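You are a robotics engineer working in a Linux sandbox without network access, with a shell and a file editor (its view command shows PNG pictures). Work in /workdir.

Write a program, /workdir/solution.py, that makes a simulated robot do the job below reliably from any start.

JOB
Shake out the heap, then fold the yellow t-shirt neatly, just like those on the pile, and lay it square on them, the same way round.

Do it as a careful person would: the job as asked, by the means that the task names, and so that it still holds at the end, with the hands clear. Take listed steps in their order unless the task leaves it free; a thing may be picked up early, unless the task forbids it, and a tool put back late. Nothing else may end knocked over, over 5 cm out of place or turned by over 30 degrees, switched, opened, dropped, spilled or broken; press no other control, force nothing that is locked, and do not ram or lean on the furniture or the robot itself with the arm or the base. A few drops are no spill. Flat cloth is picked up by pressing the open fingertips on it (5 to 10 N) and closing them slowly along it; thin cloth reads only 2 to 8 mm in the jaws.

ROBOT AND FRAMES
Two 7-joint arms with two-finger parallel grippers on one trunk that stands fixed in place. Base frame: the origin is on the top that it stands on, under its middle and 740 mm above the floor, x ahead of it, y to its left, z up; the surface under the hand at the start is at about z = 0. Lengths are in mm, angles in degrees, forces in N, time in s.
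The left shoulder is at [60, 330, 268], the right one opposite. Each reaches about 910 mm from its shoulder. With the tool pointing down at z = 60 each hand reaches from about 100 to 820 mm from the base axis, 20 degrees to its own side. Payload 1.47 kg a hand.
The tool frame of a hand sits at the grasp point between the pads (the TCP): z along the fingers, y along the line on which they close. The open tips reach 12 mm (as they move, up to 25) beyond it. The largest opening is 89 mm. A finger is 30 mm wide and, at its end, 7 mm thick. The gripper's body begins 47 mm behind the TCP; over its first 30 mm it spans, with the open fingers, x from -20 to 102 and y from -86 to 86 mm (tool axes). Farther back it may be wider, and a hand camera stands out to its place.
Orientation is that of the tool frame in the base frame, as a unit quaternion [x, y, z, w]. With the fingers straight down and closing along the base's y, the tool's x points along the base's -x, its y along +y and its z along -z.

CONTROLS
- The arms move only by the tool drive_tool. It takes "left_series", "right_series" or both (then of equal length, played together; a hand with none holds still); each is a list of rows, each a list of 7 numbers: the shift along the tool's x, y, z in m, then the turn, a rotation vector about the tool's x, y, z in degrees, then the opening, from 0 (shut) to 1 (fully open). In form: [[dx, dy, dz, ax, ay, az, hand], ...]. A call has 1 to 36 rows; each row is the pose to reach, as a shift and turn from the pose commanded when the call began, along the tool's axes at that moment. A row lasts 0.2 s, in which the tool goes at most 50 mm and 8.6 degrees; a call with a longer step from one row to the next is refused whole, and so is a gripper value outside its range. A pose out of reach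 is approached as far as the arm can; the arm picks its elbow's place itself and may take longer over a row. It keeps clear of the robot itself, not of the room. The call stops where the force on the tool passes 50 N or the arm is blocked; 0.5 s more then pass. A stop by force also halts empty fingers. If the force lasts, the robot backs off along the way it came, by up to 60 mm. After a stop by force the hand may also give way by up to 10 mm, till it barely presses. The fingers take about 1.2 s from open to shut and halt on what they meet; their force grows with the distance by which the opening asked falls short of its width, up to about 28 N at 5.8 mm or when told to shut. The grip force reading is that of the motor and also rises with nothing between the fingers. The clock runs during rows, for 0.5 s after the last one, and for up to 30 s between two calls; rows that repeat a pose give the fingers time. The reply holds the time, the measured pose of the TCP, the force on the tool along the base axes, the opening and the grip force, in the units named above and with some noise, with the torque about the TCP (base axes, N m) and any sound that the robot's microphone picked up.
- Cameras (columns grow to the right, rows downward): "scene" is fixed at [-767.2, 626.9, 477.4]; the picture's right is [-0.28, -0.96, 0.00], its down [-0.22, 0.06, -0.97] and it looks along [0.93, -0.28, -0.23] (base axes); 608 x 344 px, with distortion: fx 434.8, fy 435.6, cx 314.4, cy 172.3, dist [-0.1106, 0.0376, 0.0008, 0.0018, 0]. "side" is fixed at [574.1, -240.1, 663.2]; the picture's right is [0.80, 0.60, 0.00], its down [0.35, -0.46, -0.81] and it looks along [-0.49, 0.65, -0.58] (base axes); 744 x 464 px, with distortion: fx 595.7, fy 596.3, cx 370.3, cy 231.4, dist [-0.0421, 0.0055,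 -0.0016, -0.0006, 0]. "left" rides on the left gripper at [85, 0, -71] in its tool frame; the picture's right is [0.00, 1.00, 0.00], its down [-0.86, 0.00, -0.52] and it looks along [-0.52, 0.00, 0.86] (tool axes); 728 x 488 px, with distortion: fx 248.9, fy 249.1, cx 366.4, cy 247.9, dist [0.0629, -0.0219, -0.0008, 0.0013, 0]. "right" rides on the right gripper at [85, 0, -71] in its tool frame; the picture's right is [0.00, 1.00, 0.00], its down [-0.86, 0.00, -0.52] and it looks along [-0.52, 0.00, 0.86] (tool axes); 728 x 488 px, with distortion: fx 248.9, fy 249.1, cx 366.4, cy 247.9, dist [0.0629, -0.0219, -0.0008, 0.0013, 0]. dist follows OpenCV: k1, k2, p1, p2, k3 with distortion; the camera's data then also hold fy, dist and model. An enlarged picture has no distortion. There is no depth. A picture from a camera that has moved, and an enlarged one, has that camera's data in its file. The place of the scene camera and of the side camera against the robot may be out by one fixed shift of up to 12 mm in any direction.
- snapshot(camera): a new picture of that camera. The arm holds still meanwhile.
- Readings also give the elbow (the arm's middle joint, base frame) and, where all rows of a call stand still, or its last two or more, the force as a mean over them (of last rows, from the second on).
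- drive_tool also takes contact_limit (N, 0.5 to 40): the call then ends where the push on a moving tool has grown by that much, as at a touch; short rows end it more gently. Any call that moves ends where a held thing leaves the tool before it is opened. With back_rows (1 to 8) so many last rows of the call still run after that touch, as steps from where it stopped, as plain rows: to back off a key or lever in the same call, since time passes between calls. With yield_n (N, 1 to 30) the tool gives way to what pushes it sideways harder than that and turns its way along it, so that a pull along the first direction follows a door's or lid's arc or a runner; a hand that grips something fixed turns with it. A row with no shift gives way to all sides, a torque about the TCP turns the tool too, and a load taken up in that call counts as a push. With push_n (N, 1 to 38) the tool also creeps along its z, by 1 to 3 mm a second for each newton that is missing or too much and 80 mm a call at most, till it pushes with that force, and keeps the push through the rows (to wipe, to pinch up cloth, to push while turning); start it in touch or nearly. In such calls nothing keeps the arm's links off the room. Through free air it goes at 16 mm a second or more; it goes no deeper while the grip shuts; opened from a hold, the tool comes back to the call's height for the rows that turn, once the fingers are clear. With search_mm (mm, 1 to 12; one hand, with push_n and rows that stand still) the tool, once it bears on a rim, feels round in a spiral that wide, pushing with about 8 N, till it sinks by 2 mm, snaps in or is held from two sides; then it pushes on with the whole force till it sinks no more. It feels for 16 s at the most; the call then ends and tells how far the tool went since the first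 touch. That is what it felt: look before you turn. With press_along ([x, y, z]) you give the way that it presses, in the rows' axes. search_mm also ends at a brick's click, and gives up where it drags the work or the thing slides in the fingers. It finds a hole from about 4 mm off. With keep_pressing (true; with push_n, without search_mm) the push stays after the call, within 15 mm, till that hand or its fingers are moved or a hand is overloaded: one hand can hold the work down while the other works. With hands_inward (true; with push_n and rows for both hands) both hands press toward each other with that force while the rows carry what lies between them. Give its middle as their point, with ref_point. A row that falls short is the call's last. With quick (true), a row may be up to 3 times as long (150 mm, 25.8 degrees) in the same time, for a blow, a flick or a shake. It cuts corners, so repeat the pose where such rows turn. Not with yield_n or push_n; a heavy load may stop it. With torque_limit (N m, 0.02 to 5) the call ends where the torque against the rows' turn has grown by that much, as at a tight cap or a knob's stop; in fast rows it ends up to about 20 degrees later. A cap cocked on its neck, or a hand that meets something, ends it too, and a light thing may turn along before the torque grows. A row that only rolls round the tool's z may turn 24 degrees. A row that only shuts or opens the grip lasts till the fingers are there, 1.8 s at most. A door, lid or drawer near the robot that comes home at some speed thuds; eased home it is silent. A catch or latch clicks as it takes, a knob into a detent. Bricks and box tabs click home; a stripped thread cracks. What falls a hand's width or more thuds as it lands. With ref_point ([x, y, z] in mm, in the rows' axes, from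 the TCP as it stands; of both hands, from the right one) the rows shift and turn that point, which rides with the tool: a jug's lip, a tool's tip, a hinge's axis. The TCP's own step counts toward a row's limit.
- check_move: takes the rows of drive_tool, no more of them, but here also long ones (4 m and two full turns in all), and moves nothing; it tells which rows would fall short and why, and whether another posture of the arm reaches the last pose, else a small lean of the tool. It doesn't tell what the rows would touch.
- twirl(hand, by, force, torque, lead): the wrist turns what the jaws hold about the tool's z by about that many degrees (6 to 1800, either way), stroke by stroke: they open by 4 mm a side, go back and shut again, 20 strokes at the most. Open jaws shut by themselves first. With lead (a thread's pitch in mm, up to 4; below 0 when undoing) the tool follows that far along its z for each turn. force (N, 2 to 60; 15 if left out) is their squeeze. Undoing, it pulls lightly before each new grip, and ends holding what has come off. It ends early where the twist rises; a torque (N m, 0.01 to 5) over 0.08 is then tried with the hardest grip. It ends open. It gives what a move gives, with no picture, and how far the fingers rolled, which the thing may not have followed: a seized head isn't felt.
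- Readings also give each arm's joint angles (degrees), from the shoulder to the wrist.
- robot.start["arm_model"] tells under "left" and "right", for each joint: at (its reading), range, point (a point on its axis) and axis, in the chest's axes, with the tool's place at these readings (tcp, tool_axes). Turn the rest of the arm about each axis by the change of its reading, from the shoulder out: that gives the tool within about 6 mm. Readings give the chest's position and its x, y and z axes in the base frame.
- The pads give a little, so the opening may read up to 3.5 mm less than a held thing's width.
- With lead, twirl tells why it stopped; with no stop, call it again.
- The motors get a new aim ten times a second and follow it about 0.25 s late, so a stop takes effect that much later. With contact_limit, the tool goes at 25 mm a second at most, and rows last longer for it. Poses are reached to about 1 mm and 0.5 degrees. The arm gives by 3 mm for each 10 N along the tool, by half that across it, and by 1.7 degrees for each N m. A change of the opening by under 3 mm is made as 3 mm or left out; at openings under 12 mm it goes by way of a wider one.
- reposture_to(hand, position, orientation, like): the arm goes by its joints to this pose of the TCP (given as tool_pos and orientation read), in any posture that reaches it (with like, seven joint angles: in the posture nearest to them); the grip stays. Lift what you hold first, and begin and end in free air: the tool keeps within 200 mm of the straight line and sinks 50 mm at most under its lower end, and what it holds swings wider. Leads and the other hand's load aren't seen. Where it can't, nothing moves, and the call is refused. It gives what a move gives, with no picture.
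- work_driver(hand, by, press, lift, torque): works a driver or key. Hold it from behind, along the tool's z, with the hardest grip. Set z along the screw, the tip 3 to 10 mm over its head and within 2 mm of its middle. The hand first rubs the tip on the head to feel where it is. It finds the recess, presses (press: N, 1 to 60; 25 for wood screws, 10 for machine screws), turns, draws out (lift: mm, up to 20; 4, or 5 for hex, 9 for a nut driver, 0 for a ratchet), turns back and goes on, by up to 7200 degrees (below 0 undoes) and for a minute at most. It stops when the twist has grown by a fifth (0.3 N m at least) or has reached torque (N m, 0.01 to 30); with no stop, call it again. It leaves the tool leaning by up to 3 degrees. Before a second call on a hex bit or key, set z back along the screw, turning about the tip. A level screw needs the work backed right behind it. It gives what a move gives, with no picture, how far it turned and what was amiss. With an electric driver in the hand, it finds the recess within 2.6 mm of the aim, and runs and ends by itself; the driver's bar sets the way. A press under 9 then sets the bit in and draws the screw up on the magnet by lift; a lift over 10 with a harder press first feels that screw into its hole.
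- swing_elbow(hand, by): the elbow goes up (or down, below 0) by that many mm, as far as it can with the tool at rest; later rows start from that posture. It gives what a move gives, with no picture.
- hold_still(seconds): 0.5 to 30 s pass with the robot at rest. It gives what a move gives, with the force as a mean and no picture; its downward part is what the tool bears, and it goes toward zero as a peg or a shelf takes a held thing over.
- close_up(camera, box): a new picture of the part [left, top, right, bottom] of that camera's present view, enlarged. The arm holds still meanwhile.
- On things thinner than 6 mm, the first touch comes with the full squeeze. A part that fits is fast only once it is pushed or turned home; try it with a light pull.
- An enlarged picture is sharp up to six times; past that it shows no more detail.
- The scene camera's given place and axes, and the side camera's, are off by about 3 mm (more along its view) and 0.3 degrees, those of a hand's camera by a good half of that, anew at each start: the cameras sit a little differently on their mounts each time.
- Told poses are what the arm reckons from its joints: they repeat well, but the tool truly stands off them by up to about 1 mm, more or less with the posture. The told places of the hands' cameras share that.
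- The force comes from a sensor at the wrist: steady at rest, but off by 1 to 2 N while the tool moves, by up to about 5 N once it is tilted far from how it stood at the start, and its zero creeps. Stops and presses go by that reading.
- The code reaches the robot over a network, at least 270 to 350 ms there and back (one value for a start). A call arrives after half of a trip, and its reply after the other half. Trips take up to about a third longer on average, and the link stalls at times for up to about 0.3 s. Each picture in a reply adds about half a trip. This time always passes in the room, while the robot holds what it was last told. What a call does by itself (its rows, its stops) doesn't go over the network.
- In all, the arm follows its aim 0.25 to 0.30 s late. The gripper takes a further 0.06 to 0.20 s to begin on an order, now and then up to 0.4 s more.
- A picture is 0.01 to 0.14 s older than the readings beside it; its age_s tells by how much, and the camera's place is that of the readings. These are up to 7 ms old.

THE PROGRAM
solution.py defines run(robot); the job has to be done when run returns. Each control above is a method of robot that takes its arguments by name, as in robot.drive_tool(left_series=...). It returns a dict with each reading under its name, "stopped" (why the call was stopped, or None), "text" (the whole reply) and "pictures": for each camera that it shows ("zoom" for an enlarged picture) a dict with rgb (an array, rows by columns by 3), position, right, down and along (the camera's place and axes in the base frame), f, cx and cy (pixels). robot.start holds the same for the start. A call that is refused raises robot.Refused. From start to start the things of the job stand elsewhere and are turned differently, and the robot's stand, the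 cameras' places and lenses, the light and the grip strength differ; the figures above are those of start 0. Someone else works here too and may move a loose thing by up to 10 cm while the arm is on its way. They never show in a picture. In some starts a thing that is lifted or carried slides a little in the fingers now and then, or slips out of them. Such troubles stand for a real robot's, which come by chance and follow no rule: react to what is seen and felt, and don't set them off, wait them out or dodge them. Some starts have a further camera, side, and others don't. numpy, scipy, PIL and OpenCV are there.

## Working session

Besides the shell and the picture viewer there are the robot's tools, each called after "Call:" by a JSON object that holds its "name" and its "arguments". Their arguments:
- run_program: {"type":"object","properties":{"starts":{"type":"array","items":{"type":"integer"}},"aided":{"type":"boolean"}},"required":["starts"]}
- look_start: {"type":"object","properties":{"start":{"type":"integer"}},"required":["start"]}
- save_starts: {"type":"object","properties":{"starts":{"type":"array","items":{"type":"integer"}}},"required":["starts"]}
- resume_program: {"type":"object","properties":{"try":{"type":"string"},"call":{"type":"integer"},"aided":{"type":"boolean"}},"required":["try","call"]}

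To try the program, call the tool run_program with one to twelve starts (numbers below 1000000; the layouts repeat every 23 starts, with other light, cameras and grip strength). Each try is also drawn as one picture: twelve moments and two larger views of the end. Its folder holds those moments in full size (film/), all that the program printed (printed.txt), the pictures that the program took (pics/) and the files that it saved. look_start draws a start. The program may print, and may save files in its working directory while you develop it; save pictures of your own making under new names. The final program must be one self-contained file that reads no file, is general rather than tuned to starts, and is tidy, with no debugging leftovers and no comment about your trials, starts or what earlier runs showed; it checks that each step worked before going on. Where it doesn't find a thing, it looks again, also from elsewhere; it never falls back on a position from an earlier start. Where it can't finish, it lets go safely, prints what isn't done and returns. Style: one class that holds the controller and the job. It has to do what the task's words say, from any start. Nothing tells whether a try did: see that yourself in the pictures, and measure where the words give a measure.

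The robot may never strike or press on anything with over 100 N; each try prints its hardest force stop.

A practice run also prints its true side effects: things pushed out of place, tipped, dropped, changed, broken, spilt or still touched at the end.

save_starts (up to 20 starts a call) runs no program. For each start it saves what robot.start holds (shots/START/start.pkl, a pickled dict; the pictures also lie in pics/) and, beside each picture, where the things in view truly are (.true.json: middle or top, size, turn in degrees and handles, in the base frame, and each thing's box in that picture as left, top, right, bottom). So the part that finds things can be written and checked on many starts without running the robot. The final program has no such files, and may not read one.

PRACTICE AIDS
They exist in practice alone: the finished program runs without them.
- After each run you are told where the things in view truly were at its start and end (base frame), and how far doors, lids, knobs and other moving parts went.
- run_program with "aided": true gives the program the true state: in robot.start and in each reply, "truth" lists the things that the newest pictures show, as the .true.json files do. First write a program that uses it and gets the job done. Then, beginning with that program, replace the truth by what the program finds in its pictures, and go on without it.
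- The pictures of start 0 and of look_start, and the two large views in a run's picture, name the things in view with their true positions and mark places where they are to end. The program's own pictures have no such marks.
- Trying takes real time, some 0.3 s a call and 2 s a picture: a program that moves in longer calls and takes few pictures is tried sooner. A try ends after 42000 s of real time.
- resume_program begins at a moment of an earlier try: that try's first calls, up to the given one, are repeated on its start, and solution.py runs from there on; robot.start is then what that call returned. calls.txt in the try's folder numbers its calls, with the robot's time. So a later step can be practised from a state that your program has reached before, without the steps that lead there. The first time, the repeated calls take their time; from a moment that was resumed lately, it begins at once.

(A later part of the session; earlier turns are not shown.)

```bash
cd /workdir && sed -n 1,520p src/core.py
```

```text
"""Shake out a t-shirt, fold it like those on the pile and lay it on them.

Lengths are in mm, angles in degrees. A frame is (x, y, heading) on the table, with u along
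the heading and v to its left. A box is (frame, half sizes, height). A hand is placed by its
fingertips, by the heading of its camera's side and by its lean: the way and the angle by
which the fingers tip from straight down.
"""
import itertools
from types import SimpleNamespace

import cv2
import numpy as np
from scipy.ndimage import binary_dilation, gaussian_filter1d, grey_closing, map_coordinates
from scipy.signal import find_peaks
from scipy.spatial.transform import Rotation

LEFT, RIGHT = HANDS = "left", "right"
SIDE = {LEFT: 1, RIGHT: -1}
OTHER = {LEFT: RIGHT, RIGHT: LEFT}

# The robot.
SHOULDER = {hand: np.array([60.0, 330.0 * SIDE[hand], 268.0]) for hand in HANDS}
UPPER_ARM, FOREARM, WRIST_OFFSET, WRIST_TO_TIP, TCP_TO_TIP = 298.0, 351.0, 76.0, 270.0, 23.0
FULL_OPENING = 89.0
EMPTY_OPENING = 0.8
PARK = {LEFT: (340, 370, 330), RIGHT: (350, -300, 300)}
# Spheres that cover a hand: x, y, z from the fingertips, radius, and y per mm of opening.
HAND_SPHERES = np.array([
    (0, 5, -18, 16, 0.5), (0, -5, -18, 16, -0.5), (0, 24, -70, 20, 0.5), (0, -24, -70, 20, -0.5),
    (84, 0, -88, 24, 0), (-52, 0, -122, 28, 0), (-52, 0, -150, 28, 0), (0, 0, -100, 40, 0),
    (0, 0, -145, 42, 0), (0, 0, -190, 50, 0), (0, 0, -235, 55, 0), (0, 0, -280, 55, 0)])
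FINGERS, HAND_PARTS = 2, len(HAND_SPHERES)
RADII = np.r_[HAND_SPHERES[:, 3], 60, 55, 55, 70, 115, 60, 60, 65, 65, 65]
LEANS = np.array([lean for lean in itertools.product(range(-65, 66, 5), repeat=2)
                  if np.hypot(*lean) <= 66], float)

# A t-shirt, roughly; the folds go by what is measured.
SHIRT_LENGTH, HEM_WIDTH, SLEEVE_SPAN = 415.0, 315.0, 470.0

# Top views have one pixel to the mm: column and row are x and y from this corner.
MAP_CORNER, MAP_SIZE = np.array([0, -400]), (820, 1250)


def heading(angle):
    return np.array([np.cos(np.radians(angle)), np.sin(np.radians(angle))])


def bearing(vector):
    return float(np.degrees(np.arctan2(vector[1], vector[0])))


def wrap(angle):
    return (angle + 180) % 360 - 180


def length(vectors):
    return np.linalg.norm(vectors, axis=-1)


def to_base(frame, points):
    return frame[:2] + np.asarray(points) @ [heading(frame[2]), heading(frame[2] + 90)]


def to_frame(frame, points):
    return (np.asarray(points) - frame[:2]) @ np.c_[heading(frame[2]), heading(frame[2] + 90)]


def spot(frame, u, v, z):
    return np.append(to_base(frame, (u, v)), z)


def box_gap(box, points):
    """Distance of 3D points from a box that stands on the table; below zero inside it."""
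    frame, half, height = box
    beyond = np.concatenate([np.abs(to_frame(frame, points[..., :2])) - half,
                             points[..., 2:] - height], axis=-1)
    return length(np.maximum(beyond, 0)) + np.minimum(beyond.max(axis=-1), 0)


def tool_rotation(lean, camera):
    tipping = np.asarray(lean, float) @ [[0, -1, 0], [1, 0, 0]]
    upright = Rotation.from_euler("xz", [180, camera], degrees=True)
    return Rotation.from_rotvec(tipping, degrees=True) * upright


class ShirtFolder:
    class Setback(Exception):
        """A step did not come out as it should."""

    def __init__(self, robot):
        self.robot = robot
        self.state = robot.start
        self.opening = {hand: self.width(hand) for hand in HANDS}
        self.aim = {hand: (np.zeros(2), 0.0) for hand in HANDS}
        self.held = set()
        self.table_end = np.array([np.inf, np.inf])
        self.obstacles = []
        self.pile = self.pile_print = self.site = None
        self.shirt = self.outline = self.shade = self.shirt_print = None
        self.last_held, self.missed = [], []

    # ---------------------------------------------------------------- arm model

    def width(self, hand):
        return self.state[hand + "_gripper_width"]

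    def pose(self, hand):
        rotation = Rotation.from_quat(self.state[hand + "_orientation"])
        return self.state[hand + "_tool_pos"] + rotation.apply([0, 0, TCP_TO_TIP]), rotation

    def tip(self, hand):
        return self.pose(hand)[0]

    def spheres(self, hand, tip, rotation):
        """Centres of the spheres round hand and arm (elbow up), and the wrist's distance."""
        axes = rotation.as_matrix().reshape(-1, 3, 3)
        local = HAND_SPHERES[:, :3] + np.outer(HAND_SPHERES[:, 4] * self.opening[hand], [0, 1, 0])
        parts = np.reshape(tip, (-1, 1, 3)) + np.einsum("nij,kj->nki", axes, local)
        along = axes[:, :, 2]
        flange = tip - WRIST_TO_TIP * along - SHOULDER[hand]
        radial = flange * [1, 1, 0] / length(flange[:, :2])[:, None]
        outward = radial - along * (radial * along).sum(axis=1, keepdims=True)
        wrist = flange - WRIST_OFFSET * outward / length(outward)[:, None]
        reach = length(wrist)[:, None]
        upward = (wrist * radial).sum(axis=1, keepdims=True) * [0, 0, 1] - wrist[:, 2:] * radial
        share = np.clip((UPPER_ARM**2 - FOREARM**2 + reach**2) / (2 * reach), -UPPER_ARM, UPPER_ARM)
        elbow = (share * wrist + np.sqrt(UPPER_ARM**2 - share**2) * upward) / reach
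        arm = [wrist + part * (elbow - wrist) for part in (0, 0.25, 0.5, 0.75, 1)]
        arm += [elbow * part for part in (0.67, 0.33, 0)]
        arm += [np.broadcast_to([0, 0, drop], elbow.shape) for drop in (-100, -200)]
        return np.concatenate([parts, SHOULDER[hand] + np.stack(arm, axis=1)], axis=1), reach[:, 0]

    def room_gaps(self, centres):
        """How far each sphere is from the walls, the table and the things on it."""
        gaps = (self.table_end - centres[..., :2]).min(axis=-1)
        gaps[:, FINGERS:] = np.minimum(gaps[:, FINGERS:], centres[:, FINGERS:, 2])
        for box in self.obstacles:
            gaps = np.minimum(gaps, box_gap(box, centres) - 5)
        if self.pile is not None:
            gaps[:, FINGERS:] = np.minimum(gaps, box_gap(self.pile, centres))[:, FINGERS:]
        return gaps - RADII

    def choose_lean(self, hand, goal, other=None, level=False):
        """The lean nearest to the goal's that is in reach and clear of all, and its cost."""
        tip, wish, camera = goal
        leans = wish + LEANS
        centres, reach = self.spheres(hand, tip, tool_rotation(leans, camera))
        own = length(centres[:, FINGERS:HAND_PARTS, None] - centres[:, None, -4:])
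        own = (own - RADII[-4:]).min(axis=2) - RADII[FINGERS:HAND_PARTS]
        lack = np.maximum(8 - self.room_gaps(centres), 0).sum(axis=1)
        lack += np.maximum(10 - own, 0).sum(axis=1) / 2
        lack += 2 * np.maximum(reach - 628, 0) + np.maximum(185 - reach, 0)
        if other is not None:
            apart = length(centres[:, :-4, None] - other) - RADII - RADII[:-4, None]
            lack += np.maximum(12 - apart.min(axis=(1, 2)), 0)
        cost = length(LEANS) + 3 * lack + 5 * np.maximum(length(leans) - 70, 0)
        if level:
            cost += 2 * np.abs(LEANS @ heading(camera + 90))
        best = cost.argmin()
        return leans[best], cost[best]

    def plan(self, goals, level=False):
        """Poses for goals {hand: (tip, wished lean, camera)} that suit each other."""
        poses = {hand: self.pose(hand) for hand in HANDS if hand not in goals}
        for hand in list(goals) if len(goals) == 1 else (LEFT, RIGHT, LEFT):
            other = poses.get(OTHER[hand])
            if other is not None:
                other = self.spheres(OTHER[hand], *other)[0][0]
            lean, _ = self.choose_lean(hand, goals[hand], other, level)
            poses[hand] = goals[hand][0], tool_rotation(lean, goals[hand][2])
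        return {hand: poses[hand] for hand in goals}

    @staticmethod
    def posture(hand, tip, rotation):
        """Joint angles that reach a pose with the elbow up and the arm in one plane."""
        along = rotation.apply([0, 0, 1])
        flange = tip - WRIST_TO_TIP * along - SHOULDER[hand]
        way = bearing(flange)
        pitch = bearing((-along[2], along[:2] @ heading(way)))
        wrist = (length(flange[:2]), flange[2]) - WRIST_OFFSET * heading(pitch)
        bend = (wrist @ wrist - UPPER_ARM**2 - FOREARM**2) / (2 * UPPER_ARM * FOREARM)
        bend = np.degrees(np.arccos(np.clip(bend, -1, 1)))
        shoulder = bearing(wrist[::-1]) - bearing((UPPER_ARM, 0) + FOREARM * heading(bend)) - 10
        elbow = bend + 23
        roll = bearing((tool_rotation(pitch * heading(way), way).inv() * rotation).apply([1, 0, 0]))
        side = SIDE[hand]
        angles = -side * way, shoulder, 0, elbow, 0, 180 - pitch - shoulder - elbow, -side * roll
        return [float(angle) for angle in angles]

    # ---------------------------------------------------------------- moving

    def call(self, control, **arguments):
        try:
            reply = getattr(self.robot, control)(**arguments)
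        except self.robot.Refused as refusal:
            raise self.Setback(f"{control} was refused: {refusal}") from None
        if "left_tool_pos" in reply:
            self.state = reply
        for hand in sorted(self.held):
            if self.width(hand) < EMPTY_OPENING:
                raise self.Setback(f"the cloth slipped from the {hand} hand")
        return reply

    def glide(self, stops, pace=45.0, **options):
        """Go straight through stops {hand: (tip, rotation, opening)}; True if a touch ended it."""
        poses = {hand: self.pose(hand) for hand in stops[0]}
        rows = []
        for stop in stops:
            turns = {hand: (poses[hand][1].inv() * stop[hand][1]).as_rotvec() for hand in stop}
            count = max(max(length(stop[hand][0] - poses[hand][0]) / pace,
                            np.degrees(length(turns[hand])) / 8) for hand in stop)
            for part in np.linspace(0, 1, max(int(np.ceil(count)), 1) + 1)[1:]:
                rows.append({hand: (tip + part * (stop[hand][0] - tip),
                                    rotation * Rotation.from_rotvec(part * turns[hand]),
                                    stop[hand][2]) for hand, (tip, rotation) in poses.items()})
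            poses = {hand: stop[hand][:2] for hand in stop}
        self.guard(rows)
        for first in range(0, len(rows), 36):
            part = rows[first:first + 36]
            series = {hand + "_series": self.series(hand, part) for hand in poses}
            self.opening.update({hand: part[-1][hand][2] for hand in poses})
            stopped = self.call("drive_tool", **series, **options)["stopped"]
            if stopped and "contact_limit" in options:
                return True
            if stopped:
                raise self.Setback(stopped)
            for hand in poses:
                if "push_n" not in options and length(self.tip(hand) - part[-1][hand][0]) > 15:
                    raise self.Setback(f"the {hand} hand fell short")
        return False

    def series(self, hand, rows):
        start = np.array(self.state[hand + "_tool_pos"])
        back = self.pose(hand)[1].inv()
        return [[*(back.apply(tip - rotation.apply([0, 0, TCP_TO_TIP]) - start) / 1000).tolist(),
                 *(back * rotation).as_rotvec(degrees=True).tolist(),
                 float(np.clip(opening / FULL_OPENING, 0, 1))]
                for tip, rotation, opening in (row[hand] for row in rows)]

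    def guard(self, rows):
        """Refuse rows that would take a hand into a wall, the table or a thing on it."""
        for hand in rows[0]:
            tips, rotations = zip(self.pose(hand), *(row[hand][:2] for row in rows))
            centres, _ = self.spheres(hand, np.array(tips), Rotation.concatenate(rotations))
            gaps = self.room_gaps(centres)[:, :HAND_PARTS].min(axis=1)
            if gaps.min() < min(gaps[0] - 2, -8):
                raise self.Setback(f"no room for the {hand} hand")

    def goal(self, hand, tip, lean=(0, 0), camera=None):
        camera = self.aim[hand][1] if camera is None else camera
        return np.array(tip, float), np.array(lean, float), float(camera)

    def move(self, *stops, pace=45.0, **options):
        """Go through stops {hand: (tip[, lean[, camera]])}, leaning the hands as they need."""
        last = {hand: (self.tip(hand), *self.aim[hand]) for hand in stops[0]}
        poses = []
        for stop in stops:
            goals = {hand: self.goal(hand, *stop[hand]) for hand in stop}
            count = max(max(length(goals[hand][0] - last[hand][0]) / 130,
                            abs(goals[hand][2] - last[hand][2]) / 45) for hand in stop)
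            for part in np.linspace(0, 1, max(int(np.ceil(count)), 1) + 1)[1:]:
                between = {hand: [a + part * (b - a) for a, b in zip(last[hand], goals[hand])]
                           for hand in stop}
                poses.append({hand: (*pose, self.opening[hand])
                              for hand, pose in self.plan(between).items()})
            self.aim.update({hand: goal[1:] for hand, goal in goals.items()})
            last = goals
        return self.glide(poses, pace, **options)

    def nudge(self, *shifts, opening=None, pace=45.0, **options):
        """Go through shifts {hand: vector} from where the hands are, without turning them."""
        stops = [{hand: (self.tip(hand) + vector, self.pose(hand)[1],
                         self.opening[hand] if opening is None else opening)
                  for hand, vector in shift.items()} for shift in shifts]
        return self.glide(stops, pace, **options)

    def travel(self, goals):
        """Take empty hands through free air to goals, which also straightens their arms."""
        for hand, (tip, rotation) in self.plan(goals).items():
            now, turned = self.pose(hand)
            if length(tip - now) < 3 and (turned.inv() * rotation).magnitude() < 0.03:
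                continue
            self.call("reposture_to", hand=hand, orientation=rotation.as_quat().tolist(),
                      position=(tip - rotation.apply([0, 0, TCP_TO_TIP])).tolist(),
                      like=self.posture(hand, tip, rotation))
            self.aim[hand] = goals[hand][1:]
            if length(self.tip(hand) - tip) > 15:
                raise self.Setback(f"the {hand} hand fell short")

    def park(self, hand):
        self.travel({hand: self.goal(hand, PARK[hand], camera=0)})

    def free_air(self, points, height):
        """Places near points {hand: point} where the hands can turn as they like."""
        shift = np.minimum(self.table_end - (190, 160) - np.max([*points.values()], axis=0)[:2], 0)
        ways = {hand: point[:2] + shift - SHOULDER[hand][:2] for hand, point in points.items()}
        return {hand: np.append(SHOULDER[hand][:2] + way * np.clip(length(way), 260, 800) / length(way), height)
                for hand, way in ways.items()}

    # ---------------------------------------------------------------- handling cloth

    def choose_grip(self, hand, point, cameras, lean=(0, 0)):
        """The goal at a point with the camera heading that leaves the hand most at ease."""
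        outward = bearing(point[:2] - SHOULDER[hand][:2])
        goals = [self.goal(hand, point, lean, camera) for camera in cameras
                 if abs(camera - outward) < 160]
        if not goals:
            raise self.Setback(f"the {hand} hand cannot turn that far")
        return min(goals, key=lambda goal: self.choose_lean(hand, goal, level=True)[1]
                   + abs(goal[2] - cameras[0]) / 8)

    def pinch(self, grips, opening=40.0, slide=None, feel=False):
        """Press the open fingertips on the cloth at grips {hand: goal} and close them on it."""
        hands = [hand for hand in HANDS if hand in grips]
        self.missed += [grips[hand][0][:2] for hand in hands]
        starts = self.free_air({hand: grips[hand][0] for hand in hands}, 190)
        self.travel({hand: (starts[hand], *grips[hand][1:]) for hand in hands})
        self.opening.update({hand: opening for hand in hands})
        poses = self.plan(grips, level=True)
        self.move({hand: (grips[hand][0] + (0, 0, 95), *grips[hand][1:]) for hand in hands})
        for attempt in range(3):
            stop = {}
            for hand in hands:
                tip, rotation = poses[hand]
                corner = np.abs(rotation.as_matrix()[2, :2]) @ (12, opening / 2 + 5)
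                stop[hand] = tip + (0, 0, 7 + corner), rotation, opening
            self.glide([stop], pace=30, **({"contact_limit": 5} if feel else {}))
            shut = [{}, {}]
            for hand in hands:
                closing = heading(grips[hand][2] + 90)
                shift = closing * (closing @ slide[hand] if slide else 0)
                shut[0][hand] = *self.pose(hand), opening
                shut[1][hand] = self.tip(hand) + np.append(shift, 0), self.pose(hand)[1], 0
            self.glide(shut, push_n=8)
            self.held.update(hand for hand in hands if self.width(hand) >= EMPTY_OPENING)
            hands = [hand for hand in hands if hand not in self.held]
            if not hands:
                self.missed.clear()
                return
            opening += 10
            self.nudge({hand: (0, 0, 20) for hand in hands})
            self.nudge({hand: (0, 0, 0) for hand in hands}, opening=opening)
        raise self.Setback("the fingers closed on nothing")

    def release(self, ways=None, opening=22.0):
        """Let the cloth go, slip the fingers off it along ways {hand: 2D} and rise."""
        hands = sorted(self.held)
        self.held.clear()
        ways = {hand: np.append(ways[hand] if ways else (0, 0), 0) for hand in hands}
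        self.nudge({hand: (0, 0, 0) for hand in hands}, opening=opening)
        self.move(*({hand: (self.tip(hand) + off * ways[hand] + (0, 0, up), self.aim[hand][0])
                     for hand in hands} for off, up in ((18, 14), (22, 45))), pace=20)
        self.rise(hands)

    def rise(self, hands):
        """Take empty hands up and away from the walls, the right one first."""
        self.move({hand: (self.tip(hand) + (0, 0, 70), self.aim[hand][0] / 2) for hand in hands})
        for hand in sorted(hands, reverse=True):
            self.opening[hand] = FULL_OPENING
            self.move({hand: (self.free_air({hand: self.tip(hand)}, max(self.tip(hand)[2], 190))[hand],)})
            if hand == RIGHT:
                self.park(RIGHT)

    def shake(self):
        beats = [{hand: (0, 0, z) for hand in sorted(self.held)} for z in (-70, -70, 0, 0) * 2]
        self.nudge(*beats, pace=140, quick=True)

    def stretch(self, most):
        """Draw the hands apart until the cloth is taut or spans the most; return its span."""
        across = self.tip(LEFT) - self.tip(RIGHT)
        span = length(across)
        if span > most - 8:
            return span
        shift = {hand: SIDE[hand] * across / span * (most - span) / 2 for hand in HANDS}
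        taut = self.nudge(shift, contact_limit=3)
        return length(self.tip(LEFT) - self.tip(RIGHT)) - 12 * taut

    def set_down(self):
        """Draw what is still held out over the site and take both hands away."""
        self.held = {hand for hand in self.held if self.width(hand) >= EMPTY_OPENING}
        carrier = min(self.held, default=None)
        idle = [hand for hand in HANDS if hand != carrier]
        self.held -= set(idle)
        self.nudge({hand: (0, 0, 0) for hand in idle}, opening=30)
        self.rise(idle)
        if carrier:
            self.park(idle[0])
            self.move({carrier: (self.free_air({carrier: self.tip(carrier)}, 450)[carrier], (0, 0))})
            self.move({carrier: (spot(self.site, 10, -110, 500), (0, 0), self.site[2])})
            self.move({carrier: (spot(self.site, 90, -50, 380),)}, {carrier: (spot(self.site, 370, 10, 20),)})
            self.last_held = [(self.tip(carrier)[:2], 0.4)]
            self.release({carrier: heading(self.site[2])})

    def recover(self, setback):
        print(f"Setback: {setback}.")
        for _ in range(3):
            try:
                return self.set_down()
            except self.Setback as further:
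                print(f"Setback: {further}.")
        raise self.Setback("the hands could not be freed")

    # ---------------------------------------------------------------- seeing

    def photograph(self, x, y, box=(126, 4, 606, 330)):
        """A picture taken by the left hand from above (x, y)."""
        self.park(RIGHT)
        self.travel({LEFT: self.goal(LEFT, (x - 62, y, 380), (12, 0), 0)})
        if self.width(LEFT) < FULL_OPENING - 5:
            self.nudge({LEFT: (0, 0, 0)}, opening=FULL_OPENING)
        return self.balance(self.call("close_up", camera=LEFT, box=list(box))["pictures"]["zoom"])

    @staticmethod
    def balance(picture):
        rgb = cv2.GaussianBlur(picture["rgb"].astype(np.float32), (0, 0), 0.8) + 1
        plain = rgb[rgb[..., 2] > 0.7 * rgb[..., 1]]
        picture["balanced"] = rgb / np.median(plain, axis=0)
        return picture

    @staticmethod
    def top_view(picture, height):
        """Colours (the table's being 1) on the level plane at that height; 0 where unseen."""
        lens = [[picture["f"], 0, picture["cx"]], [0, picture["f"], picture["cy"]], [0, 0, 1]]
        axes = np.array([picture["right"], picture["down"], picture["along"]])
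        plane = np.c_[np.eye(3)[:, :2], np.append(MAP_CORNER, height) - picture["position"]]
        return cv2.warpPerspective(picture["balanced"], lens @ axes @ plane, MAP_SIZE,
                                   flags=cv2.INTER_LINEAR | cv2.WARP_INVERSE_MAP)

    @staticmethod
    def blobs(mask, least, neck=3):
        """Outlines of the patches of at least that area, parted at narrow necks; largest first."""
        kernel = cv2.getStructuringElement(cv2.MORPH_ELLIPSE, (neck, neck))
        mask = cv2.morphologyEx(mask.astype(np.uint8), cv2.MORPH_OPEN, kernel)
        contours, _ = cv2.findContours(mask, cv2.RETR_EXTERNAL, cv2.CHAIN_APPROX_NONE)
        return [contour[:, 0] + MAP_CORNER.astype(np.int32)
                for contour in sorted(contours, key=cv2.contourArea, reverse=True)
                if cv2.contourArea(contour) >= least]

    @staticmethod
    def trace(outline):
        """An outline smoothed, anticlockwise and in steps of 1 mm."""
        points = gaussian_filter1d(outline[::-1].astype(float), 1.5, axis=0, mode="wrap")
        way = np.cumsum(length(points - np.roll(points, 1, axis=0)))
        return np.column_stack([np.interp(np.arange(way[-1]), way, values, period=way[-1])
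                                for values in points.T])

    @staticmethod
    def sample(image, points):
        return map_coordinates(image, np.moveaxis(points - MAP_CORNER, -1, 0)[::-1], order=1)

    @staticmethod
    def paint(*outlines):
        mask = np.zeros(MAP_SIZE[::-1], np.uint8)
        for outline in outlines:
            cv2.fillPoly(mask, [np.round(outline - MAP_CORNER).astype(np.int32)], 1)
        return mask > 0

    @staticmethod
    def pixels(mask):
        return np.argwhere(mask)[:, ::-1] + MAP_CORNER

    def cloth_mask(self, view):
        red, green, blue = np.moveaxis(view, -1, 0)
        yellow = (blue < 0.52 * green) & (red < 1.75 * green) & (green > 0.08)
        return self.paint(*self.blobs(yellow, 300))

    def find_prints(self, view):
        """Frames of the house prints in a view, each heading from walls to roof."""
        red, green, _ = np.moveaxis(view, -1, 0)
        cloth = self.cloth_mask(view)
        roofs, walls = ([self.pixels(self.paint(cv2.convexHull(blob)[:, 0])).mean(axis=0)
                         for blob in self.blobs(cloth & ink, 700)]
                        for ink in (red < 0.95 * green, red > 1.65 * green))
        return [np.append((roof + wall) / 2, bearing(roof - wall))
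                for roof in roofs for wall in walls if length(roof - wall) < 60]

    def print_near(self, picture, height, point, radius):
        near = [mark for mark in self.find_prints(self.top_view(picture, height))
                if length(mark[:2] - point[:2]) < radius]
        return min(near, key=lambda mark: length(mark[:2] - point[:2]), default=None)

    @staticmethod
    def edge(points, stations, side):
        """The second coordinate of an outline's edge on one side, at values of the first."""
        return side * np.array([(side * points[np.abs(points[:, 0] - station) < 1.5, 1])
                                .max(initial=-1e3) for station in stations])

    @staticmethod
    def rectangle(outline, way):
        """Frame and half sizes of the tightest rectangle, heading as near as it can that way."""
        angle = cv2.minAreaRect(outline.astype(np.float32))[2]
        frame = np.array([0, 0, way + (angle - way + 45) % 90 - 45])
        points = to_frame(frame, outline)
        low, high = points.min(axis=0), points.max(axis=0)
        return np.append(to_base(frame, (low + high) / 2), frame[2]), (high - low) / 2

    def find_table_end(self, view):
        """The far and the left edge of the table, from the dark gap before each wall."""
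        grey = view.mean(axis=2) * ~binary_dilation(self.cloth_mask(view) | (view[..., 1] == 0), iterations=4)
        x0, y0 = -MAP_CORNER
        bands = grey[y0 + 150:y0 + 480].T, grey[:, x0 + 350:x0 + 650]
        ends = []
        for band, offset, nearest in zip(bands, (x0, y0), (600, 480)):
            profile = np.array([np.median(line[line > 0.1]) if (line > 0.1).mean() > 0.2 else 9
                                for line in band[offset + nearest:]])
            depth = np.where(profile < 9, 1 - profile / grey_closing(profile, 41), 0)
            if depth.max() < 0.08:
                raise self.Setback("the table's edges were not found")
            ends.append(nearest + np.flatnonzero(depth > 0.8 * depth.max()).mean())
        return np.array(ends)

    def find_obstacles(self, view):
        """Boxes round the dark things, taken as tall, and the coloured ones, taken as flat."""
        red, green, blue = np.moveaxis(view, -1, 0)
        x, y = self.table_end - 15
        table = self.paint(np.array([(230, -400), (x, -400), (x, y), (230, y)]))
        table &= (green > 0) & ~self.cloth_mask(view)
        dark = self.blobs(table & (view.mean(axis=2) < 0.57), 2500, neck=7)
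        shadow = (4, 11)
        boxes = [self.rectangle(blob, 0) for blob in dark]
```

```bash
cd /workdir && sed -n 520,1041p src/core.py
```

```text
        boxes = [self.rectangle(blob, 0) for blob in dark]
        tall = [(frame, half - shadow, 78) for frame, half in boxes if half.min() > 42]
        labels = [(frame - (28, 0, 0), np.maximum(half - (0, 22), 1), height)
                  for frame, half, height in tall]
        flat = [(*self.rectangle(blob, 0), 8)
                for blob in self.blobs(table & (blue < 0.7 * red), 8000, neck=21)]
        return tall + labels + flat

    def find_pile(self):
        """Look from place to place for the neat rectangle of cloth with a print on it."""
        far, left = self.table_end
        for x, y in ((380, left - 330), (480, left - 250), (380, left - 550), (480, left - 450)):
            picture = self.photograph(x, y)
            view = self.top_view(picture, 40)
            for blob in self.blobs(self.cloth_mask(view), 20000, neck=41):
                for mark in self.find_prints(view):
                    frame, half = self.rectangle(blob, mark[2])
                    neat = cv2.contourArea(blob) > 0.82 * 4 * half.prod() and half.max() < 160
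                    if neat and length(to_frame(frame, mark[:2])) < 60:
                        return frame
        raise self.Setback("the pile was not found")

    def photograph_pile(self, frame):
        return self.photograph(max(frame[0] + 60, 300), min(frame[1] - 20, self.table_end[1] - 170))

    def measure_pile(self):
        """Height from the parallax of the print between two views, outline from above."""
        frame = self.find_pile()
        pictures = self.photograph(max(frame[0] + 60, 340), frame[1] - 250), self.photograph_pile(frame)
        marks = [self.print_near(picture, 40, frame, 130) for picture in pictures]
        if any(mark is None for mark in marks):
            raise self.Setback("the print on the pile was not found")
        slopes = [(mark[:2] - picture["position"][:2]) / (40 - picture["position"][2])
                  for mark, picture in zip(marks, pictures)]
        closing, miss = slopes[0] - slopes[1], marks[1][:2] - marks[0][:2]
        height = 40 + closing @ miss / (closing @ closing)
        mark = self.print_near(pictures[1], height, frame, 130)
        if mark is None or not 5 < height < 150 or length(miss - (height - 40) * closing) > 6:
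            raise self.Setback("the two views of the pile disagree")
        blob = min(self.blobs(self.cloth_mask(self.top_view(pictures[1], height)), 20000, neck=15),
                   key=lambda blob: length(blob.mean(axis=0) - mark[:2]))
        frame, half = self.rectangle(blob, mark[2])
        if half.max() > 160:
            raise self.Setback("the pile's outline is not clear")
        self.pile, self.pile_print = (frame, half, height), mark

    def follow_pile(self, picture, least):
        """Move the pile's box with its print if that has moved by more than the least."""
        frame, half, height = self.pile
        mark = self.print_near(picture, height, self.pile_print, 125)
        if mark is None or length(mark[:2] - self.pile_print[:2]) < least:
            return
        centre = to_base(mark, to_frame(self.pile_print, frame[:2]))
        frame = np.append(centre, frame[2] + wrap(mark[2] - self.pile_print[2]))
        self.pile, self.pile_print = (frame, half, height), mark
        self.site = self.choose_site()

    def choose_site(self):
        """The frame, from collar to hem, in which the spread shirt has the most room."""
        half = HEM_WIDTH / 2
        body = [(u, side * (half - (SHIRT_LENGTH - u) / 20))
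                for u in np.linspace(40, SHIRT_LENGTH, 14) for side in np.linspace(-1, 1, 7)]
        sleeves = [(u, side * 195) for u in (70, 110, 150) for side in (-1, 1)]
        marks = body + sleeves + [(-15, 134), (75, 150)]
        origins = np.array(list(itertools.product(range(180, 271, 10), range(-50, 351, 5))))
        best = -np.inf, None
        for angle in range(-10, 36, 2):
            points = origins[:, None] + to_base(np.array([0, 0, angle]), marks)
            cloth, hanger, sleeve = points[:, :-2], points[:, -2], points[:, -1]
            low = np.concatenate([cloth, np.zeros_like(cloth[..., :1])], axis=-1)
            gaps = np.min([box_gap((frame, half, 1e3), low) + 20 * (height < 20)
                           for frame, half, height in self.obstacles + [self.pile]], axis=0)
            gaps = np.minimum(gaps, (self.table_end - (35, 60) - cloth).min(axis=-1))
            gap = gaps.min(axis=1)
            score = np.minimum(gap, 10) + np.minimum(gap, 30) / 4 - abs(angle - 9) / 2
            score -= np.maximum(140 - length(hanger - SHOULDER[LEFT][:2]), 0) / 2
            score -= np.maximum(length(sleeve - SHOULDER[RIGHT][:2]) - 700, 0) / 8
            score -= np.abs(origins[:, 0] - 220) / 20
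            if score.max() > best[0]:
                best = score.max(), np.append(origins[score.argmax()], angle)
        return best[1].astype(float)

    def survey(self):
        """Find the walls, what stands on the table, the pile and a site to work on."""
        self.park(RIGHT)
        tip, rotation = self.pose(LEFT)
        if tip[1] > 300 and rotation.apply([1, 0, 0])[0] < 0:
            self.glide([{LEFT: (np.array([400.0, 260, 370]), tool_rotation((0, 0), 135), FULL_OPENING)}])
        for x, y in ((520, 250), (550, 320), (480, 180)):
            try:
                view = self.top_view(self.photograph(x, y, box=(40, 0, 690, 290)), 0)
                self.table_end = self.find_table_end(view)
                self.obstacles = self.find_obstacles(view)
                self.measure_pile()
                self.site = self.choose_site()
                return
            except self.Setback as setback:
                failure = setback
        raise failure

    def find_shirt(self, picture, height):
        """Take the largest patch of cloth beside the pile as the shirt; False if there is none."""
        self.follow_pile(picture, least=12)
        frame, half, top = self.pile
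        corners = to_base(frame, (half + 6) * [(1, 1), (1, -1), (-1, -1), (-1, 1)])
        eye = np.array(picture["position"])
        hidden = np.concatenate([eye[:2] + (corners - eye[:2]) * (eye[2] - height) / (eye[2] - z)
                                 for z in (0, top)])
        view = self.top_view(picture, height)
        cloth = self.cloth_mask(view) & ~self.paint(cv2.convexHull(hidden.astype(np.float32))[:, 0])
        patches = self.blobs(cloth, 9000, neck=5)
        if patches:
            self.outline, self.shirt = self.trace(patches[0]), self.paint(patches[0])
            red, green, _ = np.moveaxis(view, -1, 0)
            self.shade = np.log(red + green + 0.01)
            self.shirt_print = (self.shirt & (red < 0.95 * green)).sum() > 300
        return bool(patches)

    def look(self, height=4.0):
        """Update the shirt's mask, outline and print from above the site."""
        x, y = self.table_end[0] - 235, to_base(self.site, (260, 0))[1]
        for place in ((x, y), (x - 100, y), (x, y - 200), (x, self.table_end[1] - 170)):
            picture = self.photograph(*place)
            if self.find_shirt(picture, height):
                middle = (self.outline[:, 1].min() + self.outline[:, 1].max()) / 2
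                if abs(middle - place[1]) > 85:
                    picture = self.photograph(place[0], min(middle, self.table_end[1] - 170))
                    self.find_shirt(picture, height)
                return picture
        raise self.Setback("the shirt was not found")

    def find_stitching(self):
        """For each point of the outline, how dark a thin line runs a hem's depth inside it."""
        along = np.roll(self.outline, -10, axis=0) - np.roll(self.outline, 10, axis=0)
        along /= length(along)[:, None]
        axes = np.stack([along, along[:, ::-1] * (-1, 1)], axis=1)
        steps, depths = np.meshgrid(np.arange(-12, 13, 2), np.arange(7, 25))
        darkness = []
        for slant in np.linspace(-0.16, 0.16, 5):
            patch = np.einsum("dsi,nij->ndsj", np.dstack([steps, depths + slant * steps]), axes)
            shade = self.sample(self.shade, self.outline[:, None, None] + patch)
            outer, line, inner = shade[:, :-8], shade[:, 4:-4], shade[:, 8:]
            darkness.append(np.quantile((outer + inner) / 2 - line, 0.25, axis=2)
                            - np.abs((outer - inner).mean(axis=2)) / 2)
        return np.max(darkness, axis=(0, 2))

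    def find_corners(self, stitching):
        """The outline's tips, each with its chance of being a bare corner of hem or sleeve."""
        count = len(self.outline)
        ahead, behind = (np.roll(self.outline, step, axis=0) - self.outline for step in (-22, 22))
        turn = np.degrees(np.angle(-(ahead @ (1, 1j)) / (behind @ (1, 1j))))
        peaks = find_peaks(np.tile(turn, 3), height=42, distance=25)[0] - count
        detail = cv2.GaussianBlur(self.shade, (0, 0), 1) - cv2.GaussianBlur(self.shade, (0, 0), 2.5)
        corners = []
        for index in peaks[(peaks >= 0) & (peaks < count)]:
            point = self.outline[index]
            edges = [(index + way * np.arange(6, 36)) % count for way in (1, -1)]
            hemmed, plain = sorted(edges, key=lambda edge: -stitching[edge[10:20]].max())
            ways = np.array([self.outline[edge[-1]] - point for edge in (hemmed, plain)])
            ways /= length(ways)[:, None]
            bent = sum(np.sqrt(np.linalg.eigvalsh(np.cov(self.outline[edge].T))[0] + 1e-9)
                       for edge in edges)
            field = np.array(list(itertools.product(range(8, 44, 2), range(20, 48, 2))))
            rough = self.sample(detail, point + field @ ways).std()
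            chance = (np.interp(stitching[hemmed[10:20]].max(), (0.02, 0.07, 0.17, 0.25), (0, 1, 1, 0.3))
                      * np.interp(np.degrees(np.arccos(ways[0] @ ways[1])), (45, 78, 108, 150), (0, 1, 1, 0))
                      * np.interp(bent, (0.8, 3), (1, 0.2)) * np.interp(rough, (0.015, 0.04), (1, 0.3)))
            corners.append(SimpleNamespace(index=index, point=point, chance=chance, held=False,
                                           grip=np.append(point + 27 * heading(bearing(ways.sum(axis=0))), 0)))
        corners = [corner for corner in corners
                   if all(length(corner.grip[:2] - point) > 12 for point in self.missed)]
        for point, chance in self.last_held:
            near = [corner for corner in corners if length(corner.grip[:2] - point) < 60]
            for corner in near:
                corner.held = True
            if near:
                corner = max(near, key=lambda corner: corner.chance + turn[corner.index] / 180)
                corner.chance = max(corner.chance, chance)
        return corners

    def hem_share(self, stitching, *corners):
        """The share of a whole hem that shows along the outline between two corners."""
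        count = len(self.outline)
        first, steps = min(((a.index, (b.index - a.index) % count)
                            for a, b in itertools.permutations(corners)), key=lambda run: run[1])
        span = length(corners[0].point - corners[1].point)
        if not 0.55 < span / HEM_WIDTH < 1.12 or steps > 1.3 * span:
            return 0.0
        return (stitching[(first + np.arange(steps)) % count] > 0.04).mean() * span / HEM_WIDTH

    def measure_flat(self):
        """Frame (collar to hem), length and flaw of the shirt as spread on the site; 1 is a fault."""
        points = to_frame(self.site, self.outline)
        stations = points[:, 0].max() - np.arange(40, 191, 10)
        sides = np.array([self.edge(points, stations, side) for side in (1, -1)])
        axis = np.polyfit(stations, sides.mean(axis=0), 1)
        hull = cv2.convexHull(points.astype(np.float32))[:, 0]
        collar = min(zip(hull, np.roll(hull, 1, axis=0)),
                     key=lambda ends: length(np.mean(ends, axis=0) - (points[:, 0].min(), axis[1]))
                     - min(length(ends[0] - ends[1]), 100))
        neck = np.mean(collar, axis=0)
        waist = np.array([stations[4], np.polyval(axis, stations[4])])
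        frame = np.append(to_base(self.site, neck), self.site[2] + bearing(waist - neck))
        points = to_frame(frame, self.outline)
        size = np.median(self.edge(points[:, ::-1], range(-120, 121, 20), 1))
        shoulders = np.array([self.edge(points[:, ::-1], side * np.arange(60, 116, 5), -1)
                              for side in (1, -1)])
        sleeves = points[points[:, 0] < 200, 1]
        flaws = dict(
            size=abs(size - SHIRT_LENGTH) / 25,
            hem=abs(HEM_WIDTH - 5 - (sides[0] - sides[1])[:3].mean()) / 25,
            sides=max(np.abs(side - np.polyval(np.polyfit(stations, side, 1), stations)).max()
                      for side in sides) / 11,
            neck=abs(neck[1] - np.polyval(axis, neck[0])) / 28,
            collar=abs(length(collar[0] - collar[1]) - 102) / 35,
            skew=np.abs(shoulders[0] - shoulders[1]).mean() / 15,
            slope=(shoulders.max() - 25) / 22,
            sleeves=(195 - min(sleeves.max(initial=0), -sleeves.min(initial=0))) / 28)
        self.note("flat", frame=frame, length=size, **flaws)
        return frame, size, max(flaws.values())

    def note(self, what, **values):
        pass

    # ---------------------------------------------------------------- shaking out

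    def choose_pair(self, stitching, corners):
        """The two corners {hand: corner} best to hang the shirt from, and whether they are the hem's."""
        held = [corner for corner in corners if corner.held]
        if len(self.last_held) == 1 and held:
            lowest = max(corners, key=lambda corner: length(corner.point - held[0].point))
            if length(lowest.point - held[0].point) > SHIRT_LENGTH:
                lowest.chance = max(lowest.chance, 0.35)
        best = 0.0, None, False
        for left, right in itertools.permutations(corners, 2):
            ridge = left.point - right.point
            share = self.hem_share(stitching, left, right)
            hem = share > 0.42
            worse, better = sorted((left.chance, right.chance))
            if length(ridge) < 190 or abs(wrap(bearing(ridge) - 75)) > 100:
                continue
            if not hem and (worse < 0.3 or left.held and right.held):
                continue
            pair = {LEFT: left, RIGHT: right}
            effort = max(self.choose_lean(hand, goal, level=True)[1]
                         for hand, goal in self.ridge_grips(pair).items())
            score = worse + better / 3 + 2 * share - (length(ridge) > 400) / 4 - (effort / 90)**2
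            if score > best[0] and effort < 100:
                best = score, pair, hem
        return best[1:]

    def choose_corner(self, corners):
        """A corner in easy reach that hung free the last time, if there is one."""
        def worth(corner):
            effort = self.choose_lean(LEFT, self.single_grip(corner.grip), level=True)[1]
            away = min((length(corner.point - point) for point, _ in self.last_held), default=0)
            return corner.chance - corner.held + away / 1000 - (effort / 90)**2

        best = max(corners, key=worth, default=None)
        return best if best and worth(best) > -0.3 else None

    def shoulder_pair(self, frame):
        points = to_frame(frame, self.outline)[:, ::-1]
        grips = {hand: spot(frame, self.edge(points, [115 * side], -1)[0] + 22, 112 * side, 0)
                 for hand, side in SIDE.items()}
        return {hand: SimpleNamespace(point=grip[:2], grip=grip, chance=0.0) for hand, grip in grips.items()}

    def ridge_grips(self, pair):
        way = 75 + wrap(bearing(pair[LEFT].point - pair[RIGHT].point) - 75)
        return {hand: self.choose_grip(hand, pair[hand].grip, way + np.array([0, -45, 45, -90, 90]))
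                for hand in HANDS}

    def pinch_pair(self, pair):
        """Pinch two corners; return the cameras' headings for when the ridge lies across the site."""
        grips = self.ridge_grips(pair)
        self.pinch(grips, opening=36)
        turn = wrap(self.site[2] + 90 - bearing(pair[LEFT].point - pair[RIGHT].point))
        return {hand: min(grips[hand][2] + turn, self.site[2] + 90) for hand in HANDS}

    def single_grip(self, point):
        return self.choose_grip(LEFT, point, (0, 30, -30, 60, -60, 90, -90))

    def lifted(self, height):
        return {hand: (np.append(self.tip(hand)[:2], height),) for hand in sorted(self.held)}

    def shake_heap(self):
        """Lift the heap by its middle, shake it and draw it out."""
        depths = cv2.distanceTransform(self.shirt.astype(np.uint8), cv2.DIST_L2, 5)[self.shirt]
        points = np.c_[self.pixels(self.shirt), 0 * depths]
        room = [box_gap(box, points) for box in self.obstacles + [self.pile]]
        room += [*(self.table_end - points[:, :2]).T]
        room += [4 * length(points[:, :2] - point) for point in self.missed]
        best = (depths + np.minimum(np.min(room, axis=0), 90)).argmax()
        self.pinch({LEFT: self.single_grip(points[best])}, opening=50, feel=True)
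        self.move(self.lifted(300), {LEFT: (spot(self.site, 390, 25, 500), (0, 0), 0)})
        self.shake()
        self.move({LEFT: (spot(self.site, 400, 25, 400),)}, {LEFT: (spot(self.site, 10, -60, 30),)})
        self.last_held = [(self.tip(LEFT)[:2], 0.0)]
        self.release()

    def shake_by_corner(self, corner):
        """Hang the shirt from one corner, shake it and draw it out at full length."""
        self.pinch({LEFT: self.single_grip(corner.grip)})
        self.move(self.lifted(200), {LEFT: (spot(self.site, -10, -150, 560), (0, 0), 0)})
        self.shake()
        self.move({LEFT: (spot(self.site, -30, -160, 510),)}, {LEFT: (spot(self.site, 90, -50, 410),)},
                  {LEFT: (spot(self.site, 415, 55, 20),)})
        self.last_held = [(self.tip(LEFT)[:2], max(0.85 * corner.chance, 0.32))]
        self.release({LEFT: heading(self.site[2])})

    def shake_by_pair(self, pair):
        """Hang the shirt from two corners, shake it and lay it down toward the robot."""
        cameras = self.pinch_pair(pair)
        span = min(length(self.tip(LEFT) - self.tip(RIGHT)), 400)

        def across(u, z, shift=0):
            sides = {LEFT: min(shift + span / 2, 165 + u / 4), RIGHT: shift - span / 2}
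            return {hand: (spot(self.site, u, v, z), (0, 0), cameras[hand]) for hand, v in sides.items()}

        self.move(self.lifted(200), across(320, 460, 20))
        span = self.stretch(440)
        self.shake()
        self.move(across(410, 450, 30), across(405, 410, 30), across(280, 285, 20),
                  across(np.interp(span, (330, 420), (20, 95)), 25), pace=40)
        trust = 0.85 if span > 230 else 0.3
        self.last_held = [(self.tip(hand)[:2], trust * pair[hand].chance) for hand in HANDS]
        self.release({hand: -heading(self.site[2]) for hand in HANDS})

    def shake_by_hem(self, pair):
        """Hang the shirt from the hem's corners, shake it and lay it flat on the site, collar first."""
        cameras = self.pinch_pair(pair)
        span = length(pair[LEFT].grip - pair[RIGHT].grip) - 4

        def across(u, z, lean=0):
            return {hand: (spot(self.site, u, SIDE[hand] * span / 2, z),
                           lean * heading(self.site[2]), cameras[hand]) for hand in HANDS}

        self.move(self.lifted(70), across(170, 310), across(70, 480, -10))
        if span < HEM_WIDTH - 56:
            span = self.stretch(HEM_WIDTH - 42)
        self.shake()
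        self.move(across(-15, 425, -20), across(20, 370, -15), across(350, 62), pace=35)
        self.move(across(393, 10, 10), pace=20)
        self.last_held = [(self.tip(hand)[:2], 0.7 * max(pair[hand].chance, 0.5)) for hand in HANDS]
        self.release({hand: heading(self.site[2]) for hand in HANDS})

    def turn_over(self, frame, size):
        """Hang the flat shirt from its right side and lay it on its face."""
        stations = {LEFT: size - 25, RIGHT: 65}
        self.pinch({hand: self.choose_grip(hand, spot(frame, u, -0.44 * HEM_WIDTH, 0), (frame[2],))
                    for hand, u in stations.items()}, opening=36)

        def along(v, z, near_v=None):
            sides = {LEFT: v, RIGHT: v if near_v is None else near_v}
            return {hand: (spot(self.site, u, sides[hand], z),) for hand, u in stations.items()}

        self.move(along(-110, 90), along(-50, 230), along(-80, 440))
        self.shake()
        self.move(along(-175, 360), along(-160, 285), along(40, 95), along(125, 25, 90), pace=35)
        self.last_held = [(self.tip(LEFT)[:2], 0.9)]
        self.release()

    def spread(self):
        """Shake the shirt out until it lies flat on its face; return its frame and length."""
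        hem_runs, leeway = 0, 1.0
        for _ in range(40):
            self.look()
            frame, size, flaw = self.measure_flat()
            if flaw < leeway and hem_runs and not self.shirt_print:
                return frame, size
            stitching = self.find_stitching()
            corners = self.find_corners(stitching)
            pair, hem = self.choose_pair(stitching, corners)
            self.note("corners", corners=corners, pair=pair, hem=hem, stitching=stitching)
            laid_out, runs, hem_runs = hem_runs and flaw < 2.2, hem_runs, 0
            try:
                if not self.last_held:
                    self.shake_heap()
                elif laid_out and self.shirt_print:
                    self.turn_over(frame, size)
                elif laid_out:
                    leeway += 0.15
                    self.shake_by_pair(self.shoulder_pair(frame))
                elif hem and runs < 2:
                    self.shake_by_hem(pair)
                    hem_runs = runs + 1
                elif pair and not hem:
                    self.shake_by_pair(pair)
                elif corner := self.choose_corner(corners):
                    self.shake_by_corner(corner)
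                else:
                    self.shake_heap()
            except self.Setback as setback:
                self.recover(setback)
        raise self.Setback("the shirt would not lie flat")

    # ---------------------------------------------------------------- folding

    def fold_side(self, frame, size, side, half):
        """Peel one side with its sleeve over, low, so that the fold rolls in to half a width."""
        points = to_frame(frame, self.outline) * (1, side)
        outward = side * heading(frame[2] + 90)
        grips = {hand: self.choose_grip(hand, spot(frame, u, side * (self.edge(points, [u], 1)[0] - 15), 0),
                                        frame[2] + np.array(turns))
                 for hand, u, turns in ((LEFT, size - 28, [0]), (RIGHT, 114, [0, 25, 50]))}
        self.pinch(grips, opening=36, slide={hand: -14 * outward for hand in HANDS})
        starts = {hand: to_frame(frame, self.tip(hand)[:2]) * (1, side) for hand in HANDS}
        # The bend takes up cloth, and fingers set askew hold it further in.
        folds = {LEFT: half + 1, RIGHT: half + 9 + 0.45 * (grips[RIGHT][2] - frame[2])}

        def peeled(part, z, lean):
            return {hand: (spot(frame, u, side * (v - 2 * part * (v - folds[hand])), z), lean * outward)
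                    for hand, (u, v) in starts.items()}

        self.move(peeled(0.04, 26, 10), peeled(0.2, 42, 30), peeled(0.45, 48, 45), peeled(0.7, 45, 50),
                  peeled(0.92, 34, 50), peeled(1, 18, 45), pace=20)
        self.release({hand: -outward for hand in HANDS})

    def measure_strip(self, frame):
        """Frame (collar to hem), length and edges' offsets of the shirt with its sides turned in."""
        points = to_frame(frame, self.outline)
        low, high = points[:, 0].min(), points[:, 0].max()
        stations = np.linspace(low + 50, high - 20, 12)
        left, right = (self.edge(points, stations, side) for side in (1, -1))
        self.note("strip", low=low, high=high, left=left, right=right)
        slope, offset = np.polyfit(stations, (left + right) / 2, 1)
        origin = to_base(frame, (low, offset + slope * low))
        return np.append(origin, frame[2] + bearing((1, slope))), high - low, left - right

    def fold_in_half(self, frame, size, top):
        """Lift the collar end and lay it over the hem, so that the top layer is that long."""
        shoulders = dict(zip(HANDS, self.edge(to_frame(frame, self.outline)[:, ::-1], (70, -70), -1)))
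        ahead = heading(frame[2])
        self.pinch({hand: self.choose_grip(hand, spot(frame, shoulders[hand] + 14, 70 * SIDE[hand], 0),
                                           frame[2] + SIDE[hand] * np.array([75, 60]),
                                           -7 * SIDE[hand] * heading(frame[2] + 90)) for hand in HANDS},
                   opening=40, slide={hand: 18 * ahead for hand in HANDS})
        held = {hand: shoulders[hand] + 32 for hand in HANDS}

        def across(u, z, lean, sign):
            return {hand: (spot(frame, u + sign * held[hand], 70 * SIDE[hand], z),
                           -lean * ahead - 7 * SIDE[hand] * heading(frame[2] + 90))
                    for hand in HANDS}

        self.move(across(0, 60, 5, 1), across(-15, 150, 10, 1), across(-25, 215, 10, 1), pace=30)
        hem = self.find_dragged_hem(frame)
        collar = hem + 2 * top - size + 28
        self.move(across(collar - 170, 195, 20, -1), across(collar - 110, 160, 27, -1),
                  across(collar - 50, 100, 33, -1), across(collar - 15, 50, 40, -1), pace=30)
        self.move(across(collar - 5, 24, 42, -1), pace=12)
        self.release({hand: ahead for hand in HANDS})

    def find_dragged_hem(self, frame):
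        """How far along the frame the hem lies while the collar end is held up."""
        picture = self.call("close_up", camera=LEFT, box=[0, 0, 728, 488])["pictures"]["zoom"]
        cloth = self.cloth_mask(self.top_view(self.balance(picture), 6))
        points = to_frame(frame, self.pixels(cloth))
        points = points[(np.abs(points[:, 1]) < 60) & (points[:, 0] < SHIRT_LENGTH)]
        hem = np.median(self.edge(points[:, ::-1], range(-50, 51, 10), 1))
        self.note("hem", u=hem)
        if not 150 < hem < 340:
            raise self.Setback("the hem was not seen")
        return hem

    def fold(self, frame, size):
        top, width = 2 * self.pile[1] + 8
        for side in (-1, 1):
            self.fold_side(frame, size, side, width / 2)
            self.look()
            strip, strip_size, widths = self.measure_strip(frame)
        self.fold_in_half(strip, strip_size, top)

    # ---------------------------------------------------------------- stacking

    def measure_package(self):
        picture = self.look(height=12)
        mark = self.print_near(picture, 20, self.outline.mean(axis=0), 80)
        if mark is None:
            raise self.Setback("the folded shirt does not show its print")
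        frame, half = self.rectangle(self.outline, mark[2])
        self.note("package", frame=frame, size=2 * half, mark=mark)
        return frame, half, mark

    def stack(self, frame, half):
        """Carry the folded shirt by its sides, near the fold, and lay it on the pile, collar first."""
        self.follow_pile(self.photograph_pile(self.pile[0]), least=4)
        pile, _, height = self.pile
        station = 68 - half[0]
        points = to_frame(frame, self.outline)
        edges = {hand: abs(self.edge(points, [station], SIDE[hand])[0]) for hand in HANDS}
        inward = {hand: -SIDE[hand] * heading(frame[2] + 90) for hand in HANDS}
        self.pinch({hand: self.choose_grip(hand, spot(frame, station, SIDE[hand] * (edges[hand] - 4), 0),
                                           (frame[2],), 15 * inward[hand]) for hand in HANDS},
                   opening=48, slide={hand: 20 * inward[hand] for hand in HANDS})

        def over(place, u, z, slack):
            return {hand: (spot(place, station + u, SIDE[hand] * (edges[hand] - 22 - slack), z),
                           -15 * SIDE[hand] * heading(place[2] + 90), place[2]) for hand in HANDS}

        self.move(over(frame, 5, 70, 4), over(frame, 20, height + 150, 6), pace=25)
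        self.move(over(pile, 70, height + 150, 6), pace=30)
        self.move(over(pile, 70, height + 110, 6), over(pile, 40, height + 70, 6),
                  over(pile, 10, height + 38, 3), over(pile, 0, height + 20, 0), pace=15)
        self.release({hand: SIDE[hand] * heading(pile[2] + 90) for hand in HANDS}, opening=32)

    # ---------------------------------------------------------------- the job

    def run(self):
        self.survey()
        for _ in range(4):
            try:
                self.fold(*self.spread())
                frame, half, mark = self.measure_package()
                self.stack(frame, half)
                self.photograph_pile(self.pile[0])
                return
            except self.Setback as setback:
                self.recover(setback)


def run(robot):
    ShirtFolder(robot).run()
```

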